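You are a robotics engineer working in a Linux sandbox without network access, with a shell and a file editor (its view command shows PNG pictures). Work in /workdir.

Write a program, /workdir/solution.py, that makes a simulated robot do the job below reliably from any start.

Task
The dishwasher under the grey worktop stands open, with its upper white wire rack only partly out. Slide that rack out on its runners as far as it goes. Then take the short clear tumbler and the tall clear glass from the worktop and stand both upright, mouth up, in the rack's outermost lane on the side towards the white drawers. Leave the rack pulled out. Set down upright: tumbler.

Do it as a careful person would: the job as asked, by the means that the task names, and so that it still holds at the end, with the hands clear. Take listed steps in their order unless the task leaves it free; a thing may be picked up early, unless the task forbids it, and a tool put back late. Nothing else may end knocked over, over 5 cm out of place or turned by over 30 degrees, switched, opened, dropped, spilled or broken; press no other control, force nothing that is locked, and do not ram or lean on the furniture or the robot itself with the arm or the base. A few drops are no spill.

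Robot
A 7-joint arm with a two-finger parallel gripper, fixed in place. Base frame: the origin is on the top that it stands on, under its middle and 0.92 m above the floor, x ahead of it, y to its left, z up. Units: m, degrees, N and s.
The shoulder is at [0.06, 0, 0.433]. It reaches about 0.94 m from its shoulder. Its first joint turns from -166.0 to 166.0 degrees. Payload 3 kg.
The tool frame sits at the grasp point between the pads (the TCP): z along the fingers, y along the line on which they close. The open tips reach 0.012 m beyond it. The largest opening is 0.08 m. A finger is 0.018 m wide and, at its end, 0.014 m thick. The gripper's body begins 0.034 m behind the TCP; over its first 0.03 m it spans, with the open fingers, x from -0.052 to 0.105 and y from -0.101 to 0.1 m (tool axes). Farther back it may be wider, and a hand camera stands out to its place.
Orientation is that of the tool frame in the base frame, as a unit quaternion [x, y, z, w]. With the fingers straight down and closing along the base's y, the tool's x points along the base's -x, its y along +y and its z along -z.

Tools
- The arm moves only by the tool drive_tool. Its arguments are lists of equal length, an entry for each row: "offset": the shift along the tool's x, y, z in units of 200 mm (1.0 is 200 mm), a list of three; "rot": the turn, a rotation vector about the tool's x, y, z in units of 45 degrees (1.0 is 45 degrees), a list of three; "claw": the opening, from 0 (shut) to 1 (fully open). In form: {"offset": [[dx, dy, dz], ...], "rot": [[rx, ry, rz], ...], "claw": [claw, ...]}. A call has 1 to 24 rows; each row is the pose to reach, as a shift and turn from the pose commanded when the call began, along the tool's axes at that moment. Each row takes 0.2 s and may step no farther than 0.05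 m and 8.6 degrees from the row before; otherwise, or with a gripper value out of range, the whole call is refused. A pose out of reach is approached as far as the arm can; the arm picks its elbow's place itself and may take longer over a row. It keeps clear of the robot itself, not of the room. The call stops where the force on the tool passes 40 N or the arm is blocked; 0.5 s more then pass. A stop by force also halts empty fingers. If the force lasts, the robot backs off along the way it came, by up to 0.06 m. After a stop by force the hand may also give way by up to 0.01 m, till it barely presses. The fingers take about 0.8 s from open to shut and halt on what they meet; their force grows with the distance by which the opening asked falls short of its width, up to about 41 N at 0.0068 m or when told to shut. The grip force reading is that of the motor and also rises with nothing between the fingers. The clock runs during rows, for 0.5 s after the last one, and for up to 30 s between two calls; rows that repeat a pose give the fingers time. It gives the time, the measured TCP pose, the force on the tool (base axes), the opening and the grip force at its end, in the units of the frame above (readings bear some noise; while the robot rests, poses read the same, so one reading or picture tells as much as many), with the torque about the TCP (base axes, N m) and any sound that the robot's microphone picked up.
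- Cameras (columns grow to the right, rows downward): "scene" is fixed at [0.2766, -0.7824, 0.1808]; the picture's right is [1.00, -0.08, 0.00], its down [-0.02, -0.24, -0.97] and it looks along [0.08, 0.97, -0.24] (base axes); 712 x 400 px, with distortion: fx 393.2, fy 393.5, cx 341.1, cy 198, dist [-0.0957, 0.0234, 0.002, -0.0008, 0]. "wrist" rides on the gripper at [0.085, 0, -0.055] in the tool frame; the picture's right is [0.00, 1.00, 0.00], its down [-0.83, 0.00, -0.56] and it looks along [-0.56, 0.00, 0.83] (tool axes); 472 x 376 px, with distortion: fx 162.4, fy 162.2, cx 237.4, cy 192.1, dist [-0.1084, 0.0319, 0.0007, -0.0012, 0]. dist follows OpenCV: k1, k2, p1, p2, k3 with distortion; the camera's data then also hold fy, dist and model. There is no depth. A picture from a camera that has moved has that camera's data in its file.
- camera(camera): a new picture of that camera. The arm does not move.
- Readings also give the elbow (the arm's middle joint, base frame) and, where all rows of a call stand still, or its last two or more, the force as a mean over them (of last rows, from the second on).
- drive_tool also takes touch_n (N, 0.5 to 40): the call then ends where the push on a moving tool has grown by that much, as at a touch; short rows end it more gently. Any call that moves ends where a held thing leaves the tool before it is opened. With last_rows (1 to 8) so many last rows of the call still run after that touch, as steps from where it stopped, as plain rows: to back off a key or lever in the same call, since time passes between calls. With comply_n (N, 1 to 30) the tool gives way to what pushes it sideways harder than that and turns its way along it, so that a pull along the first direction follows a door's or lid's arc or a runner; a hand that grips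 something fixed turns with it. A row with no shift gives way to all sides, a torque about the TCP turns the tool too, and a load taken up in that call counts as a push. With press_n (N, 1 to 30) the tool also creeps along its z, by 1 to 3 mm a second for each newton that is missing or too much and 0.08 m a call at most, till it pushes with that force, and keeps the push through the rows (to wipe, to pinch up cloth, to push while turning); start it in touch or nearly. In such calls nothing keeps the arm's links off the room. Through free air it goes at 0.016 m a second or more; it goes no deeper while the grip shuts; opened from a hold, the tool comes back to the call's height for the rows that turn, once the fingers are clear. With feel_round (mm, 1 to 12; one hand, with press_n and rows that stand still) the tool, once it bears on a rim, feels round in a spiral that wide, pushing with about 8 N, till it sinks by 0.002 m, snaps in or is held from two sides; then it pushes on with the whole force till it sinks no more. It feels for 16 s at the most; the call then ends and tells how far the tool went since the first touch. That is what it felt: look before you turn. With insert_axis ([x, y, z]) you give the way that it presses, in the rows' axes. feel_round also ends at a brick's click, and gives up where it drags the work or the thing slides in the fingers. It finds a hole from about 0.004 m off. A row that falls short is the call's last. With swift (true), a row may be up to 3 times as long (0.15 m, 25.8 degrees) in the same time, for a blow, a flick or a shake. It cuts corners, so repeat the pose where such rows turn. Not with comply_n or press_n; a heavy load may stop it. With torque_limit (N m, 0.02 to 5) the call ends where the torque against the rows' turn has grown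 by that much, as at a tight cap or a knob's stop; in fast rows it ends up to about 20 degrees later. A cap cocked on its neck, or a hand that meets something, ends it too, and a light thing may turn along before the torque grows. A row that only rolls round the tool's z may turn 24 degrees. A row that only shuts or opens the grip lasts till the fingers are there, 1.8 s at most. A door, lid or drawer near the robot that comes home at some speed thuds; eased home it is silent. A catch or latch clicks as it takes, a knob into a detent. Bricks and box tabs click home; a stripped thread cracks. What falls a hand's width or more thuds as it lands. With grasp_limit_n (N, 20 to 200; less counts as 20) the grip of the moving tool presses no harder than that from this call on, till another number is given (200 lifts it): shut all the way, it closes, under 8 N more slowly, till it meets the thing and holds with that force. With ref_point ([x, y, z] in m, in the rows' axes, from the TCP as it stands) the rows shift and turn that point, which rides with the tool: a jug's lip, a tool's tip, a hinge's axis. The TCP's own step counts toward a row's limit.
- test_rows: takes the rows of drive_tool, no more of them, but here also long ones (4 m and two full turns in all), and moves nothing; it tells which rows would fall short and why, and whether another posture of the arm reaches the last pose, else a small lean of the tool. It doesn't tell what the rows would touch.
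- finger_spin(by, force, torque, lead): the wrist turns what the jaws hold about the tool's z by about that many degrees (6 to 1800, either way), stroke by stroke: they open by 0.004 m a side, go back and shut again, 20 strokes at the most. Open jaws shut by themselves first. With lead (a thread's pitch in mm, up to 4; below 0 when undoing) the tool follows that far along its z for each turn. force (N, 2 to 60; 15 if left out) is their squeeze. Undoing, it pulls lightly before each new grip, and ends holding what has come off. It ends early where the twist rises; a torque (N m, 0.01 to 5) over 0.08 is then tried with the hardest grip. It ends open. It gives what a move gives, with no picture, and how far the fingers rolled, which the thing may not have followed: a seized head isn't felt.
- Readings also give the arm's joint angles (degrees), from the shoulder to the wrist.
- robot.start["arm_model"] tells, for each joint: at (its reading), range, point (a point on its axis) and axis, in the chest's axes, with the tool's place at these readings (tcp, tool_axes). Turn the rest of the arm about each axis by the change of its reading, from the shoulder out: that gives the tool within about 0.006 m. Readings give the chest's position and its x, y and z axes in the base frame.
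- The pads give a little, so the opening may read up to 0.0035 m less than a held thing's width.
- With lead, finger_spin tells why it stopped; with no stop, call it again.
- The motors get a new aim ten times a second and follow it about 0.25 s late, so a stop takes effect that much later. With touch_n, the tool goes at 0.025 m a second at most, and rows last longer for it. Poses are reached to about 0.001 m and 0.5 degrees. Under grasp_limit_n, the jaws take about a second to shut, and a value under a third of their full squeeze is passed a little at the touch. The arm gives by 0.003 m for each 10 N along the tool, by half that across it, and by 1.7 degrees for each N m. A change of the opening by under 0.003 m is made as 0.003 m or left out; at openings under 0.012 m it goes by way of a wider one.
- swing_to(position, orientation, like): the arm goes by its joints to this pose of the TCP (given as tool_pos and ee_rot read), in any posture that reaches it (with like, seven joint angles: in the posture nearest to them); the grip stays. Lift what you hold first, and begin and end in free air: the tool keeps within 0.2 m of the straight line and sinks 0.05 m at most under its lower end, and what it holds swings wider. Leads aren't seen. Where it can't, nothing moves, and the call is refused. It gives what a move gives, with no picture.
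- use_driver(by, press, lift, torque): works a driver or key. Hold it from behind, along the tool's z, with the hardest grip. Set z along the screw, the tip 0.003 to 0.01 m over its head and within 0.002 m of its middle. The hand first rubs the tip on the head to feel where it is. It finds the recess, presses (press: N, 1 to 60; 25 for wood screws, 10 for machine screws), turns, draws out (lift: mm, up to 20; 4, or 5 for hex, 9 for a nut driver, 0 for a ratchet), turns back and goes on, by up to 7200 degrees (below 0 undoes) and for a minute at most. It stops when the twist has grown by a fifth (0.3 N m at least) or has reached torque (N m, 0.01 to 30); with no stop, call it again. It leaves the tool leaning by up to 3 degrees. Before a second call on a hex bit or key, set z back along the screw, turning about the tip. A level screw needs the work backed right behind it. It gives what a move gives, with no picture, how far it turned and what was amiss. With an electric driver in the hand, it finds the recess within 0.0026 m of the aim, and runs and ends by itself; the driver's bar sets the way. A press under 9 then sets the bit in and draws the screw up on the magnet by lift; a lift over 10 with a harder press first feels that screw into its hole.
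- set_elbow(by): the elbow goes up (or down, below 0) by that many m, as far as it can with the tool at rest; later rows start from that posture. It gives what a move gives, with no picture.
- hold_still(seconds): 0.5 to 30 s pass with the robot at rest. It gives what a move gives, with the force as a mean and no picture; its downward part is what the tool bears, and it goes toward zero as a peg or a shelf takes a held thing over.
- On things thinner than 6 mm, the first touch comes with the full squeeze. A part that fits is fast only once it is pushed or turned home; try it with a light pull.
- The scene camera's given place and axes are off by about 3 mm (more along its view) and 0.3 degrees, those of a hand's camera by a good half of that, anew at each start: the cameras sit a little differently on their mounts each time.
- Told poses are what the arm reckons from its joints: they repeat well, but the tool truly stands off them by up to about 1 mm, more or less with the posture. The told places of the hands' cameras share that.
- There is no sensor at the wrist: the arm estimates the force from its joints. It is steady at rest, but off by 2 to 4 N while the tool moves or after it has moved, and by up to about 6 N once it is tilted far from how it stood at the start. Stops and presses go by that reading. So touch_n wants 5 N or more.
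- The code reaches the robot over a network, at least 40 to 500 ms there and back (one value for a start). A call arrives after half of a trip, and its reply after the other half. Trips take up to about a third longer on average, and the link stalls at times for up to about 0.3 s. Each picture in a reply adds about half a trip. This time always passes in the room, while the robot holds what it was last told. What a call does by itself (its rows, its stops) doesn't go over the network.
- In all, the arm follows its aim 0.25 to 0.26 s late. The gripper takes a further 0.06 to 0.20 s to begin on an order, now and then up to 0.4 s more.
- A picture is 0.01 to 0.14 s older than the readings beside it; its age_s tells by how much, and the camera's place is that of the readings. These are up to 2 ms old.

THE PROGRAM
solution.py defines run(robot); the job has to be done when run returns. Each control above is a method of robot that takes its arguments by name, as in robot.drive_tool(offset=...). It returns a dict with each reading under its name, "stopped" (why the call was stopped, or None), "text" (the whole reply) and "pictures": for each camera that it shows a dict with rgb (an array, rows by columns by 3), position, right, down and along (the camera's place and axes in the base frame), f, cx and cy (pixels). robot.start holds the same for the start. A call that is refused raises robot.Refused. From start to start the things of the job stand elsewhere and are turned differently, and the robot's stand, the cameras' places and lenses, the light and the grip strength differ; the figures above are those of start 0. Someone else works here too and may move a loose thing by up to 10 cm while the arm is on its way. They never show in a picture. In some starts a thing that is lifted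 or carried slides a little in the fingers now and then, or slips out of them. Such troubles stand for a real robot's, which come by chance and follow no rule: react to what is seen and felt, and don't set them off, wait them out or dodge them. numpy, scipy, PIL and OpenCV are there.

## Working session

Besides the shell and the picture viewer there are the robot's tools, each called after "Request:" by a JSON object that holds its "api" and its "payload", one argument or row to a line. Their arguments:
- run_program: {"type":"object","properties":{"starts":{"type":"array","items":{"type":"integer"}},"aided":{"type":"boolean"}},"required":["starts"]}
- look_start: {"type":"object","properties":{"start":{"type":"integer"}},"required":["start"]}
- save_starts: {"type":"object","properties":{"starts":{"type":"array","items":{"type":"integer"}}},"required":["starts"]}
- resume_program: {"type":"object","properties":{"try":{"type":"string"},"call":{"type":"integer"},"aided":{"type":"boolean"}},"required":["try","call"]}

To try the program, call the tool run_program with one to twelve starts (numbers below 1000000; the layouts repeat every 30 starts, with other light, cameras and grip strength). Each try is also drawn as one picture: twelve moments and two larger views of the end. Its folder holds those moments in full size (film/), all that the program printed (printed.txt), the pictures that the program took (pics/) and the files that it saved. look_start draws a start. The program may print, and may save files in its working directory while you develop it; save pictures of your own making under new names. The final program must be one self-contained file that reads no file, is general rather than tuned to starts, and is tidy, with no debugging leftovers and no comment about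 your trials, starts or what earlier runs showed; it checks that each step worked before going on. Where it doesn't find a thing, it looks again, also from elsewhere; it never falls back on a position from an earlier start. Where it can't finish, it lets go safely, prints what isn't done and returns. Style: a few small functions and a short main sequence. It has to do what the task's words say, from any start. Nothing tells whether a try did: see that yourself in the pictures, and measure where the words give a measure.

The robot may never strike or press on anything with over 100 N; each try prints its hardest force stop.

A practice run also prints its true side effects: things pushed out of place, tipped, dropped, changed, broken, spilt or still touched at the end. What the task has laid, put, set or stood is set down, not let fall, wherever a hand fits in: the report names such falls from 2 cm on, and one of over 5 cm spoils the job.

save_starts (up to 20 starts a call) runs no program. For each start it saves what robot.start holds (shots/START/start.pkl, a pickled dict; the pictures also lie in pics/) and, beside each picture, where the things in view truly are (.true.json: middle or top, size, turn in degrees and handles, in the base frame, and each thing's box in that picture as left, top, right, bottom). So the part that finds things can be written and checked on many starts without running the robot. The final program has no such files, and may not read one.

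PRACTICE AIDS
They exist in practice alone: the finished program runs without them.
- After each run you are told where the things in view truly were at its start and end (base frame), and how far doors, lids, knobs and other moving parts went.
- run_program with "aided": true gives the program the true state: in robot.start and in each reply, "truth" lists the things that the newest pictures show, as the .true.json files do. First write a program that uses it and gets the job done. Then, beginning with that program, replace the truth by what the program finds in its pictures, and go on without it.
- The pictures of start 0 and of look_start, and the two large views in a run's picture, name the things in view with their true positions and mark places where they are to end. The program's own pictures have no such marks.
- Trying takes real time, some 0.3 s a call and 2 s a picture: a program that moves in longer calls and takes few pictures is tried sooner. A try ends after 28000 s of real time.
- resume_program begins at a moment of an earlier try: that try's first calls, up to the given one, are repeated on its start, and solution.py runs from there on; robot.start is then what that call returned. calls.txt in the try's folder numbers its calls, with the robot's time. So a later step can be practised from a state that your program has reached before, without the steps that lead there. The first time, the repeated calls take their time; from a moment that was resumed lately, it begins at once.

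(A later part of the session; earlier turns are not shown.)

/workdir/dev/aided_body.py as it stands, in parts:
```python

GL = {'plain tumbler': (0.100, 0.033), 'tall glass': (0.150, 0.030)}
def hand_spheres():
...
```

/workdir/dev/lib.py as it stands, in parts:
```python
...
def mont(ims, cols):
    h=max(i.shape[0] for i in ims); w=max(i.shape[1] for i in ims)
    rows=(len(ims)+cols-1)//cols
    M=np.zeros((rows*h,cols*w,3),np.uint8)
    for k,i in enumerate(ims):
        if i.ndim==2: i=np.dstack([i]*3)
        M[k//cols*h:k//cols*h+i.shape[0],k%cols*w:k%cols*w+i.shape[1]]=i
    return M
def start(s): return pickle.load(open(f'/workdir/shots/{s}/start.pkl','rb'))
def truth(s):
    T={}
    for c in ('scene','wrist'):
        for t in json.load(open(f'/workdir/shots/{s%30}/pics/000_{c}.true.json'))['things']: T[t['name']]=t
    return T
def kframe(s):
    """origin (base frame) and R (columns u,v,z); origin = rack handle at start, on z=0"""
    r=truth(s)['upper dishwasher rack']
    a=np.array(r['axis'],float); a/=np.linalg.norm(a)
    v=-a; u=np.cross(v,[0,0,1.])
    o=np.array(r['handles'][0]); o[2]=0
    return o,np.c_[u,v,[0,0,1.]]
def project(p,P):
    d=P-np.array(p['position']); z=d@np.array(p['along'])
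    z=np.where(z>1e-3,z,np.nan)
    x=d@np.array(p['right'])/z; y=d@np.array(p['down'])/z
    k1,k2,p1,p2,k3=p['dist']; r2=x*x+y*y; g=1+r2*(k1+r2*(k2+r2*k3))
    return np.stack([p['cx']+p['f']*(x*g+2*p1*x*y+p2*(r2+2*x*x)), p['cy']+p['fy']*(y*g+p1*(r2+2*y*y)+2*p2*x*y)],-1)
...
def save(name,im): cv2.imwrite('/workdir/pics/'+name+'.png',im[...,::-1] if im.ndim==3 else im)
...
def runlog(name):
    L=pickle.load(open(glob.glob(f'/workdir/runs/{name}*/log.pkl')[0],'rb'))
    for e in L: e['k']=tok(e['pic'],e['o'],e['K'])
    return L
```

View /workdir/pics/a.png

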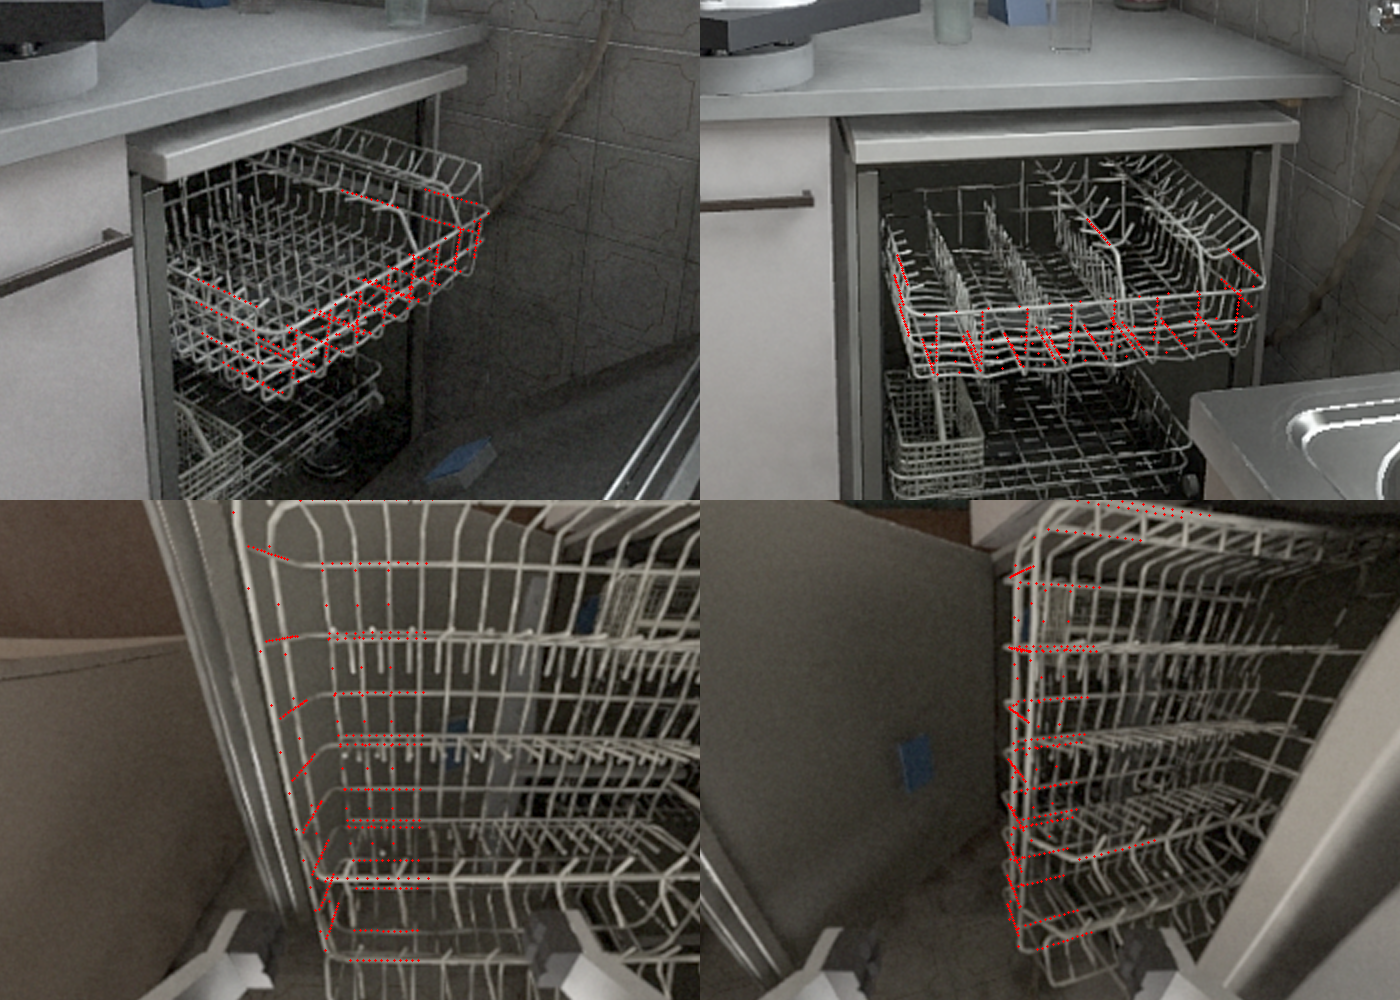

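```bash
cd /workdir/dev; cat > p1.py <<'E'
"""Pull out the dishwasher's upper rack and stand two glasses in its outer lane.

Places are given in the kitchen frame, which is found from the pictures: u runs along
the worktop towards the window wall, v towards the back wall, z is 0 on the worktop.
"""
from collections import namedtuple

import cv2
import numpy as np
from scipy.spatial.transform import Rotation

Glass = namedtuple('Glass', 'name height foot_radius rim_radius lane_v')
TUMBLER = Glass('tumbler', 0.100, 0.027, 0.033, 0.1575)
TALL = Glass('tall glass', 0.150, 0.030, 0.031, 0.086)
UP = np.array([0.0, 0.0, 1.0])


# ---------------------------------------------------------------- seeing

def turn_z(degrees):
    return Rotation.from_euler('z', np.asarray(degrees)[..., None], degrees=True).as_matrix()


def unit(vectors):
    return vectors / (np.linalg.norm(vectors, axis=-1, keepdims=True) + 1e-9)


def grid(*ranges):
    return np.stack(np.meshgrid(*ranges, indexing='ij'), -1).reshape(-1, len(ranges))


class View:
    """A picture, with its camera's place and axes in a given frame."""

    def __init__(self, picture, on_hand, origin=np.zeros(3), axes=np.eye(3)):
        self.picture, self.on_hand = picture, on_hand
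        self.position = ((picture['position'] - origin) @ axes).astype(np.float32)
        self.axes = (np.array([picture[k] for k in ('right', 'down', 'along')]) @ axes).astype(np.float32)
        self.rgb = picture['rgb'].astype(np.float32)
        self.slopes = {}

    def project(self, points):
        """Pixels of the points, and whether they are in the picture and clear of the hand."""
        c = self.picture
        d = (points.astype(np.float32) - self.position) @ self.axes.T
        depth = np.maximum(d[..., 2], 1e-3)
        x, y = np.clip(d[..., 0] / depth, -3, 3), np.clip(d[..., 1] / depth, -3, 3)
        k1, k2, p1, p2, k3 = map(float, c['dist'])
        r2 = x * x + y * y
        gain = 1 + r2 * (k1 + r2 * (k2 + r2 * k3))
        col = float(c['cx']) + float(c['f']) * (x * gain + 2 * p1 * x * y + p2 * (r2 + 2 * x * x))
        row = float(c['cy']) + float(c['fy']) * (y * gain + p1 * (r2 + 2 * y * y) + 2 * p2 * x * y)
        seen = (col > 2) & (row > 2) & (col < self.rgb.shape[1] - 3) & (row < self.rgb.shape[0] - 3) & (r2 < 5)
        if self.on_hand:
            seen &= (y < 0.72) & ~((y > 0.25) & (abs(x) > 0.34) & (abs(x) < 0.3 + 1.1 * y))
        return np.stack([col, row], -1), seen

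    def rays(self, pixels):
        c = self.picture
        lens = np.array([[c['f'], 0, c['cx']], [0, c['fy'], c['cy']], [0, 0, 1]], float)
        flat = cv2.undistortPoints(pixels.reshape(-1, 1, 2).astype(float), lens, np.array(c['dist'], float))
        return np.c_[flat[:, 0], np.ones(len(flat))] @ self.axes

    def sample(self, image, pixels):
        flat = pixels.reshape(-1, 2)
        values = cv2.remap(image, np.resize(flat, (len(flat) // 1000 + 1, 1000, 2)), None, cv2.INTER_LINEAR)
        return np.moveaxis(values.reshape(-1, image.shape[2])[:len(flat)].reshape(*pixels.shape[:-1], -1), -1, 0)

    def derivatives(self, blur):
        """First and second derivatives of the log brightness, at a scale in pixels."""
        if blur not in self.slopes:
            light = cv2.GaussianBlur(np.log(self.rgb.mean(2) + 12), (0, 0), blur)
            self.slopes[blur] = (
                np.dstack([cv2.Sobel(light, -1, *n) * blur / 8 for n in ((1, 0), (0, 1))]),
                np.dstack([cv2.Sobel(light, -1, *n) * blur ** 2 / 4 for n in ((2, 0), (0, 2), (1, 1))]))
        return self.slopes[blur]

    def lines(self, points, ways, blur, bright):
        """How clearly a bright wire (or else any outline) runs through each point along its way."""
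        pixels, seen = self.project(points)
        tx, ty = np.moveaxis(unit(self.project(points + 0.002 * ways)[0] - pixels), -1, 0)
        first, second = self.derivatives(blur)
        xx, yy, xy = self.sample(second, pixels)
        across = xx * ty * ty + yy * tx * tx - 2 * xy * tx * ty
        if bright:
            return np.tanh(-across / 0.15) * seen, seen
        gx, gy = self.sample(first, pixels)
        strong = np.hypot(gy * tx - gx * ty, across)
        astray = np.hypot(gx * tx + gy * ty, xx + yy - across)
        return (strong - astray) / (strong + astray + 0.015) * seen, seen


def match(views, shape, poses, blur, bright=False):
    """Mean line strength of shape(poses, view) over the views, for each pose."""
    scores = []
    for part in np.array_split(poses, len(poses) // 1000 + 1):
        total = count = 0
        for view in views:
            strength, seen = view.lines(*shape(part, view), blur, bright)
            total, count = total + strength.mean(1), count + seen.mean(1)
        scores.append(total / np.maximum(count, 0.5 * len(views)))
    return np.concatenate(scores)


def refine(views, shape, pose, steps, bright=False, reach=3):
    """The best pose near the given one, on ever finer grids, and its score."""
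    offsets = grid(*[np.arange(-reach, reach + 1) * step for step in steps])
    for scale in (1, 0.4, 0.15):
        scores = match(views, shape, pose + scale * offsets, 1.0, bright)
        pose = pose + scale * offsets[scores.argmax()]
    return pose, scores.max()


def rack_wires():
    """Points on the wires of the rack's front part, from the front rail's middle, and their ways."""
    wires = [((-0.22, -0.001, -0.251), (0.20, -0.001, -0.251), 30), ((-0.21, 0.003, -0.293), (0.19, 0.003, -0.293), 30)]
    for u, z in ((-0.2365, -0.229), (-0.2415, -0.249), (-0.236, -0.295), (-0.145, -0.342), (-0.0505, -0.344),
                 (0.020, -0.199), (0.2145, -0.294), (0.2205, -0.253)):
        wires.append(((u, 0.03, z), (u, 0.12, z), 7))
    for u in -0.2055 + 0.0557 * np.arange(8):
        wires += [((u, 0.03, -0.35), (u, 0.12, -0.35), 5), ((u, 0.0005, -0.262), (u, 0.0065, -0.32), 4)]
    for v in 0.0285 + 0.029 * np.arange(3):
        wires.append(((-0.19, v, -0.3495), (0.1, v, -0.3495), 9))
    return (np.vstack([np.linspace(a, b, n) for a, b, n in wires]),
            np.vstack([[unit(np.subtract(b, a))] * n for a, b, n in wires]))


RACK_WIRES = rack_wires()


def rack_shape(poses, view):
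    """The rack's wires for poses (x, y, turn)."""
    points, ways = (p @ turn_z(-poses[:, 2]) for p in RACK_WIRES)
    return points + poses[:, None] * [1, 1, 0], ways


def room_turn(view):
    """The turn of the room's level edges about z, up to quarter turns."""
    slope = view.derivatives(1.5)[0]
    size = np.linalg.norm(slope, axis=2)
    rows, cols = np.nonzero(size > np.percentile(size, 85))
    pixels, along = np.c_[cols, rows], unit(slope[rows, cols])[:, ::-1] * [1, -1]
    normals = unit(np.cross(view.rays(pixels), view.rays(pixels + along)))
    normals = normals[abs(normals[:, 2]) > 0.15]
    turns = np.arange(0, 90, 0.25)
    off = normals @ turn_z(turns)
    return turns[np.exp(-(off[..., :2] / 0.02) ** 2).sum((1, 2)).argmax()]


def search_rack(view):
    """The rack's pose in the base frame, from a picture of the room, and its score."""
    places = grid(np.arange(0.2, 0.6, 0.005), np.arange(-0.42, -0.05, 0.005), [0])
    poses = np.vstack([places @ turn_z(-turn) + [0, 0, turn] for turn in room_turn(view) + np.arange(-180, 180, 90)])
    scores = match([view], rack_shape, poses, 1.5, bright=True)
    fits = [refine([view], rack_shape, pose, (0.002, 0.002, 0.6), True, 2) for pose in poses[np.argsort(-scores)[:12]]]
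    return max(fits, key=lambda fit: fit[1])
E
cat > t1.py <<'E'
from lib import *
import time
from p1 import *
for s in range(30):
    o,R=kframe(s); v=View(start(s)['pictures']['scene'],False); t=time.time()
    p,sc=search_rack(v); yaw=np.degrees(np.arctan2(R[1,0],R[0,0]))
    print(s,'turn',room_turn(v),round(yaw),'err',((p*[1,1,0]-o)@R*1000)[:2].round(),round(p[2]-yaw,1),round(sc,2),round(time.time()-t,1),flush=True)
E
python3 t1.py
```

```text
Traceback (most recent call last):
  File "/workdir/dev/t1.py", line 6, in <module>
    p,sc=search_rack(v); yaw=np.degrees(np.arctan2(R[1,0],R[0,0]))
         ~~~~~~~~~~~^^^
  File "/workdir/dev/p1.py", line 154, in search_rack
    scores = match([view], rack_shape, poses, 1.5, bright=True)
  File "/workdir/dev/p1.py", line 99, in match
    strength, seen = view.lines(*shape(part, view), blur, bright)
                                 ~~~~~^^^^^^^^^^^^
  File "/workdir/dev/p1.py", line 133, in rack_shape
    points, ways = (p @ turn_z(-poses[:, 2]) for p in RACK_WIRES)
    ^^^^^^^^^^^^
  File "/workdir/dev/p1.py", line 133, in <genexpr>
    points, ways = (p @ turn_z(-poses[:, 2]) for p in RACK_WIRES)
                        ~~~~~~^^^^^^^^^^^^^^
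  File "/workdir/dev/p1.py", line 21, in turn_z
    return Rotation.from_euler('z', np.asarray(degrees)[..., None], degrees=True).as_matrix()
           ~~~~~~~~~~~~~~~~~~~^^^^^^^^^^^^^^^^^^^^^^^^^^^^^^^^^^^^^^^^^^^^^^^^^^^
  File "scipy/spatial/transform/_rotation.pyx", line 1428, in scipy.spatial.transform._rotation.Rotation.from_euler
  File "scipy/spatial/transform/_rotation.pyx", line 536, in scipy.spatial.transform._rotation._format_angles
ValueError: Expected float, 1D array, or 2D array for parameter `angles` corresponding to `seq`, got shape (4, 3, 1).
```

```bash
cd /workdir/dev; python3 - <<'E'
s=open('p1.py').read()
s=s.replace("for turn in room_turn(view) + np.arange(-180, 180, 90)])","for turn in room_turn(view) + np.arange(-180, 180, 90)])")
print('ok')
E
python3 - <<'E'
import sys; sys.path.insert(0,'/workdir/dev')
from p1 import *
print(turn_z(30).shape, turn_z(np.arange(3)).shape)
E
```

```text
ok
(1, 3, 3) (3, 3, 3)
```

```bash
cd /workdir/dev; python3 - <<'E'
s=open('p1.py').read()
s=s.replace("""    return Rotation.from_euler('z', np.asarray(degrees)[..., None], degrees=True).as_matrix()""","""    return Rotation.from_rotvec(np.multiply.outer(degrees, UP), degrees=True).as_matrix()""")
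open('p1.py','w').write(s)
E
python3 t1.py
```

```text
0 turn 45.25 45 err [-2. -2.] -0.2 0.76 1.6
1 turn 0.0 0 err [-11.  -2.] -0.2 0.63 1.1
2 turn 45.25 45 err [ 1. -1.] 0.1 0.68 1.5
3 turn 89.75 0 err [-1.  1.] -0.2 0.81 1.8
4 turn 0.5 0 err [ 2. -5.] -0.0 0.59 1.4
5 turn 45.0 45 err [-1.  0.] -0.1 0.63 1.7
6 turn 0.25 0 err [5. 4.] -0.3 0.79 1.8
7 turn 44.0 45 err [ -2. -14.] -0.7 0.81 1.7
8 turn 89.25 0 err [ 7. -1.] -0.4 0.74 1.3
9 turn 44.75 45 err [2. 7.] -0.2 0.79 1.6
10 turn 44.75 45 err [ 3. 16.] -0.4 0.63 1.8
11 turn 1.25 0 err [ 1. -5.] 0.3 0.64 1.3
12 turn 89.0 0 err [-3. -9.] -0.2 0.71 1.7
13 turn 1.75 0 err [7. 7.] -0.1 0.63 1.6
14 turn 89.25 0 err [ 1. -7.] -0.2 0.8 1.3
15 turn 45.25 45 err [-1.  3.] 0.3 0.59 1.8
16 turn 1.0 90 err [-5. -1.] 0.0 0.57 1.6
17 turn 45.0 45 err [ 6. -0.] 0.1 0.68 1.4
18 turn 45.0 45 err [2. 6.] 0.2 0.78 1.8
19 turn 89.5 0 err [-2. -0.] -0.2 0.78 1.8
20 turn 43.75 45 err [-1.  3.] -0.7 0.8 1.5
21 turn 45.0 45 err [-0.  5.] 0.2 0.77 1.3
22 turn 44.75 45 err [2. 9.] -0.2 0.64 1.8
23 turn 45.0 45 err [-6. -0.] -0.2 0.7 1.7
24 turn 0.5 0 err [4. 5.] 0.2 0.74 1.3
25 turn 44.75 45 err [-4.  2.] -0.4 0.77 1.7
26 turn 89.75 90 err [-1.  1.] -0.1 0.71 1.4
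27 turn 44.75 45 err [-2. -3.] -0.6 0.76 1.3
28 turn 89.0 0 err [-4. -3.] -0.3 0.76 1.7
29 turn 1.5 0 err [12.  4.] -0.3 0.66 1.4
```

```bash
cd /workdir/dev; cat > p2.py <<'E'


def outline(glass, feet, axes, view):
    """Points and ways of the glass's rim, sides and foot as the view sees them."""
    feet, axes = feet[:, None], axes[:, None]
    sight = view.position - feet
    above = (sight * axes).sum(-1, keepdims=True)
    near = unit(sight - above * axes)
    side = np.cross(axes, near)
    taper = (glass.rim_radius - glass.foot_radius) / glass.height
    facing = np.clip((glass.foot_radius + taper * above) / ((sight * near).sum(-1, keepdims=True) + 1e-9), -1, 1)
    graze = np.arccos(facing)
    points, ways = [], []
    ring = np.linspace(0, 2 * np.pi, 24, endpoint=False)[:, None]
    for angles, up, radius in ((ring, glass.height, glass.rim_radius),
                               (graze * np.linspace(-0.9, 0.9, 8)[:, None], 0, glass.foot_radius)):
        points.append(feet + up * axes + radius * (np.cos(angles) * near + np.sin(angles) * side))
        ways.append(np.cos(angles) * side - np.sin(angles) * near)
    up = np.linspace(0.1, 0.9, 8)[:, None] * glass.height
    for angle in (graze, -graze):
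        out = np.cos(angle) * near + np.sin(angle) * side
        points.append(feet + up * axes + (glass.foot_radius + taper * up) * out)
        ways.append(np.repeat(axes + taper * out, len(up), 1))
    return np.concatenate(points, 1), np.concatenate(ways, 1)


def standing(glass, floor=0.0):
    """The shape of the upright glass, for poses (u, v)."""
    return lambda poses, view: outline(glass, np.c_[poses, np.full(len(poses), floor)], np.tile(UP, (len(poses), 1)), view)


def lying(glass):
    """The shape of the glass on its side, for poses (u, v of its middle, heading of its mouth)."""
    def shape(poses, view):
        axes = unit(turn_z(poses[:, 2])[..., 0] + UP * (glass.rim_radius - glass.foot_radius) / glass.height)
        middles = np.c_[poses[:, :2], np.full(len(poses), (glass.rim_radius + glass.foot_radius) / 2)]
        return outline(glass, middles - axes * glass.height / 2, axes, view)
    return shape
E
cat > t2.py <<'E'
from lib import *
import time
exec(open('p1.py').read()+open('p2.py').read())
rng=np.random.default_rng(0)
for r in sorted(glob.glob('/workdir/runs/00[57]_*')):
    L=runlog(os.path.basename(r)); V=lambda *t:[View(e['pic'],True,e['o'],e['K']) for e in L if e['tag'] in t and e['cam']=='wrist']
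    out=[]
    p=np.array([0.016,-0.016,0.7])
    for tags,st,re in ((('rack0',),(0.004,0.004,0.25),6),(('rack0','rack1'),(0.0015,0.0015,0.25),3),(('rack1',),(0.0015,0.0015,0.25),3),(('rack3',),(0.0015,0.0015,0.25),3)):
        if tags==('rack3',): p=p-[0,0.26,0]
        p,sc=refine(V(*tags),rack_shape,p,st,True,re); out.append('%5.1f %5.1f %5.2f (%.2f)'%(p[0]*1e3,(p[1]+0.26*(tags==('rack3',)))*1e3,p[2],sc))
    print(r[-11:],*out,sep=' | ')
for r in sorted(glob.glob('/workdir/runs/00[57]_*')):
    L=runlog(os.path.basename(r)); V=lambda *t:[View(e['pic'],True,e['o'],e['K']) for e in L if e['tag'] in t and e['cam']=='wrist']
    for g,n in ((TUMBLER,'plain tumbler'),(TALL,'tall glass')):
        def tr(tag):
            for e in L:
                if e['tag']==tag:
                    for t in e['truth']:
                        if t['name']==n: return ((t['centre']-e['o'])@e['K'])[:2]
        P=grid(np.arange(-0.28,0.335,0.005),np.arange(0.11,0.7,0.005)); t=time.time()
        S=match(V('survey'),standing(g),P,1.3); c=tr('survey'); d=np.linalg.norm(P-c,axis=1)
        p,sc=refine(V('survey'),standing(g),P[S.argmax()],(0.0015,0.0015))
        out=['%.2f vs %.2f'%(S[d<0.02].max(),S[d>0.02].max()),'%5.1f %5.1f (%.2f)'%(*(p-c)*1e3,sc)]
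        for tag in ('high ','hover '):
            if V(tag+n):
                vv=V(tag+n)[-1:]; c=[((t['centre']-e['o'])@e['K'])[:2] for e in L if e['tag']==tag+n for t in e['truth'] if t['name']==n][-1]
                P=c+grid(*[np.arange(-0.12,0.12,0.003)+0.001]*2); S=match(vv,standing(g),P,1.3); d=np.linalg.norm(P-c,axis=1)
                p,sc=refine(vv,standing(g),c,(0.0015,0.0015)); out.append('%.2f vs %.2f %5.1f %5.1f (%.2f)'%(S[d<0.01].max(),S[d>0.015].max(),*(p-c)*1e3,sc))
        print(r[-11:],g.name[:4],*out,round(time.time()-t,1),sep=' | ')
E
python3 t2.py
```

```text
005_start11 |  -1.2  -2.2 -0.08 (0.65) |  -0.5  -0.9  0.14 (0.65) |  -0.1  -0.0  0.22 (0.68) |   0.1   1.3 -0.03 (0.69)
005_start16 |  -1.0  -1.6 -0.08 (0.38) |   0.1  -1.4  0.05 (0.39) |   0.3  -1.4 -0.01 (0.42) |   0.9  -0.5 -0.08 (0.33)
005_start29 |   3.0   2.4 -0.23 (0.79) |   2.6   2.2 -0.19 (0.79) |   2.2   2.2 -0.21 (0.79) |   2.0   3.5 -0.23 (0.70)
/007_start1 |  -1.0  -3.4 -0.05 (0.56) |  -1.2  -2.7  0.02 (0.61) |  -1.4  -2.6  0.01 (0.66) |  -1.4  -0.2  0.01 (0.61)
007_start10 |   0.0   0.6 -0.15 (0.74) |  -0.6   0.8 -0.14 (0.75) |  -0.6   1.2  0.07 (0.78) |  -0.2   3.1 -0.01 (0.70)
007_start16 |  -1.6  -4.0 -0.49 (0.26) |  -0.5  -2.3 -0.23 (0.32) |   0.3  -1.7 -0.14 (0.42) |   0.6  -0.2  0.05 (0.33)
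007_start18 |  -1.6  -4.6 -0.39 (0.74) |  -1.6  -3.5 -0.24 (0.74) |  -1.6  -2.9 -0.14 (0.77) |  -1.2  -1.4 -0.05 (0.79)
007_start21 |   3.4  -1.6 -0.16 (0.62) |   3.4  -0.5 -0.06 (0.64) |   3.4  -0.1 -0.10 (0.68) |   3.4   1.6 -0.16 (0.61)
007_start25 |   0.6  -1.6 -0.08 (0.59) |   0.2   0.1  0.05 (0.62) |  -0.0   0.8  0.05 (0.69) |   0.9   2.1  0.10 (0.69)
005_start11 | tumb | 0.61 vs 0.31 |  -1.6  -1.6 (0.62) | 0.67 vs 0.28  -3.6  -1.3 (0.66) | 0.69 vs 0.28  -2.4  -0.9 (0.71) | 1.0
005_start11 | tall | 0.47 vs 0.33 |  -0.3  -3.1 (0.50) | 0.55 vs 0.27  -2.8  -1.1 (0.57) | 0.64 vs 0.38  -3.4  -1.3 (0.67) | 1.1
005_start16 | tumb | 0.48 vs 0.18 |   1.7  -0.3 (0.49) | 0.58 vs 0.23  -1.5   1.3 (0.58) | 0.52 vs 0.26  -1.4   1.6 (0.51) | 1.0
005_start16 | tall | 0.31 vs 0.31 |   2.5  -0.8 (0.36) | 0.48 vs 0.19  -1.5  -0.9 (0.49) | 0.50 vs 0.27   0.7   0.2 (0.52) | 1.1
005_start29 | tumb | 0.39 vs 0.26 |   0.7   1.9 (0.43) | 0.52 vs 0.26  -0.2   1.3 (0.57) | 0.52 vs 0.31   0.4   1.7 (0.54) | 0.9
005_start29 | tall | 0.38 vs 0.20 |   0.4   0.2 (0.40) | 0.70 vs 0.36   0.4   2.1 (0.73) | 0.56 vs 0.31  -0.2   1.9 (0.64) | 1.0
/007_start1 | tumb | 0.43 vs 0.27 |  -1.0  -1.8 (0.47) | 0.51 vs 0.28  -2.4  -2.6 (0.52) | 0.48 vs 0.26  -1.7  -1.0 (0.53) | 0.6
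/007_start1 | tall | 0.48 vs 0.30 |  -3.6  -2.7 (0.52) | 0.6
007_start10 | tumb | 0.43 vs 0.22 |  -0.4   2.3 (0.45) | 0.52 vs 0.24  -3.2   2.4 (0.56) | 0.46 vs 0.21  -3.6   2.4 (0.50) | 0.7
007_start10 | tall | 0.45 vs 0.22 |  -2.5   3.2 (0.47) | 0.64 vs 0.25  -0.3   2.4 (0.66) | 0.48 vs 0.38  -1.6   2.2 (0.51) | 0.7
007_start16 | tumb | 0.50 vs 0.24 |   0.7   1.3 (0.50) | 0.56 vs 0.28   0.0   1.1 (0.56) | 0.53 vs 0.25  -1.9   1.5 (0.51) | 0.7
007_start16 | tall | 0.27 vs 0.35 |  -6.3  80.1 (0.35) | 0.47 vs 0.21  -2.6  -0.5 (0.46) | 0.52 vs 0.24   1.7   0.1 (0.52) | 0.7
007_start18 | tumb | 0.54 vs 0.29 |  -0.3  -0.7 (0.55) | 0.56 vs 0.26  -0.9  -0.9 (0.55) | 0.61 vs 0.19  -1.5  -1.3 (0.60) | 0.7
007_start18 | tall | 0.45 vs 0.21 |  -0.6  -1.3 (0.47) | 0.55 vs 0.18   1.1  -3.0 (0.55) | 0.55 vs 0.34   1.4  -2.6 (0.54) | 0.7
007_start21 | tumb | 0.49 vs 0.26 |   1.4  -0.9 (0.51) | 0.51 vs 0.22   2.1   1.5 (0.52) | 0.52 vs 0.29   2.4   0.2 (0.53) | 0.7
007_start21 | tall | 0.47 vs 0.24 |  -0.5  -3.9 (0.50) | 0.66 vs 0.28   1.5   0.0 (0.67) | 0.65 vs 0.29   1.3   1.7 (0.67) | 0.7
007_start25 | tumb | 0.37 vs 0.21 |  -0.1   2.2 (0.42) | 0.41 vs 0.31   0.0   3.9 (0.41) | 0.49 vs 0.28  -0.2  -0.4 (0.53) | 0.7
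007_start25 | tall | 0.41 vs 0.22 |  -0.3   0.2 (0.45) | 0.54 vs 0.24  -1.9  -0.4 (0.57) | 0.56 vs 0.33  -2.3   0.0 (0.59) | 0.7
```

```bash
cd /workdir/dev; cat > p3.py <<'E'


def coloured_things(views):
    """Points of the coloured things on the grey worktop: what looks coloured from every side."""
    points = grid(np.arange(-0.25, WALL, 0.01), np.arange(FRONT, 0.76, 0.01), np.arange(0.03, 0.23, 0.01))
    sightings, plain = 0, False
    for view in views:
        pixels, seen = view.project(points)
        tone = view.sample(np.log(cv2.GaussianBlur(view.rgb, (0, 0), 1) + 8), pixels)
        hue = tone[0] - tone[2]
        sightings = sightings + seen
        plain = plain | (seen & (abs(hue - np.median(hue[seen])) < 0.25))
    return points[(sightings >= 3) & ~plain]
E
cat > t3.py <<'E'
from lib import *
WALL,FRONT=0.36,0.1
exec(open('p1.py').read()+open('p2.py').read()+open('p3.py').read())
for s in range(30):
    o,R=kframe(s); T=truth(s); print(s,*[((np.array(T[n]['centre'])-o)@R)[:2].round(2) if n in T else None for n in ('plain tumbler','tall glass')],end=' | ' if s%3<2 else '\n')
ims=[]
for r in sorted(glob.glob('/workdir/runs/00[57]_*'))[1:]:
    L=runlog(os.path.basename(r)); V=[View(e['pic'],True,e['o'],e['K']) for e in L if e['tag'] in ('survey','high plain tumbler') and e['cam']=='wrist']
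    P=coloured_things(V); im=np.zeros((400,400,3),np.uint8); f=lambda p:(int((p[0]+0.35)*500),int((0.85-p[1])*500))
    for p in P[np.argsort(P[:,2])]: cv2.circle(im,f(p),3,(int(p[2]*1100),100,255-int(p[2]*1100)),-1)
    T={t['name']:t for e in L if e['tag']=='survey' for t in e['truth']}; e=L[0]
    for n,t in T.items():
        if 'size' in t and 'centre' in t:
            c=(t['centre']-e['o'])@e['K']; Rz=e['K'].T@turn_z(t['yaw']); cv2.polylines(im,[np.array([f(c+Rz@(np.array(t['size'])/2*[x,y,0])) for x,y in ((1,1),(1,-1),(-1,-1),(-1,1))])],True,(255,255,255))
    ims.append(im); print(r[-11:],len(P),P[:,2].max())
print({n:(t.get('size'),((t['centre']-e['o'])@e['K']).round(3).tolist()) for n,t in T.items() if 'size' in t and 'centre' in t})
save('a',mont(ims,4))
E
python3 t3.py
```

```text
0 [0.2  0.15] [0.16 0.42] | 1 [-0.13  0.15] [0.2  0.47] | 2 [0.26 0.21] [0.21 0.36]
3 [0.08 0.45] [0.26 0.25] | 4 [0.09 0.28] [0.06 0.47] | 5 [0.13 0.3 ] [0.18 0.55]
6 [0.19 0.44] [-0.06  0.42] | 7 [-0.12  0.4 ] [0.04 0.31] | 8 [-0.03  0.35] [0.06 0.23]
9 [0.24 0.38] [0.03 0.53] | 10 [0.02 0.36] [0.31 0.39] | 11 [0.21 0.44] [-0.02  0.41]
12 [0.11 0.47] [0.24 0.46] | 13 [0.05 0.26] [0.12 0.16] | 14 [0.05 0.21] [-0.05  0.48]
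15 [-0.01  0.15] [0.24 0.16] | 16 [-0.04  0.31] [-0.04  0.22] | 17 [-0.06  0.24] [0.1  0.27]
18 [0.25 0.48] [0.11 0.55] | 19 [-0.02  0.27] [0.22 0.34] | 20 [-0.03  0.34] [0.04 0.47]
21 [0.14 0.5 ] [0.27 0.55] | 22 [0.05 0.13] [0.24 0.4 ] | 23 [0.1  0.18] [0.26 0.35]
24 [0.02 0.36] [0.16 0.32] | 25 [0.11 0.15] [0.23 0.28] | 26 [-0.01  0.33] [0.16 0.34]
27 [0.16 0.37] [-0.19  0.47] | 28 [0.26 0.3 ] [0.03 0.51] | 29 [0.26 0.21] [0.32 0.49]
005_start16 3011 0.22000000000000003
005_start29 3382 0.21000000000000005
/007_start1 1734 0.17
007_start10 2873 0.21000000000000005
007_start16 2281 0.21000000000000005
007_start18 2210 0.20000000000000004
007_start21 2646 0.21000000000000005
007_start25 2725 0.21000000000000005
{'plain tumbler': ([0.068, 0.065, 0.1], [0.112, 0.151, 0.05]), 'tall glass': ([0.064, 0.062, 0.15], [0.228, 0.281, 0.075]), 'blue slotted block': ([0.068, 0.136, 0.186], [0.119, 0.543, 0.093]), 'beige pot holder': ([0.29, 0.01, 0.319], [-0.047, 0.79, 0.387]), 'pink pot holder': ([0.032, 0.008, 0.047], [0.344, 0.557, 0.523]), 'round pot holder': ([0.2, 0.01, 0.229], [0.228, 0.79, 0.482]), 'salt pot lid': ([0.12, 0.12, 0.036], [0.29, 0.697, 0.1]), 'salt pot': ([0.114, 0.111, 0.082], [0.293, 0.697, 0.041]), 'butter paddle': ([0.06, 0.014, 0.195], [0.32, 0.771, 0.098])}
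```

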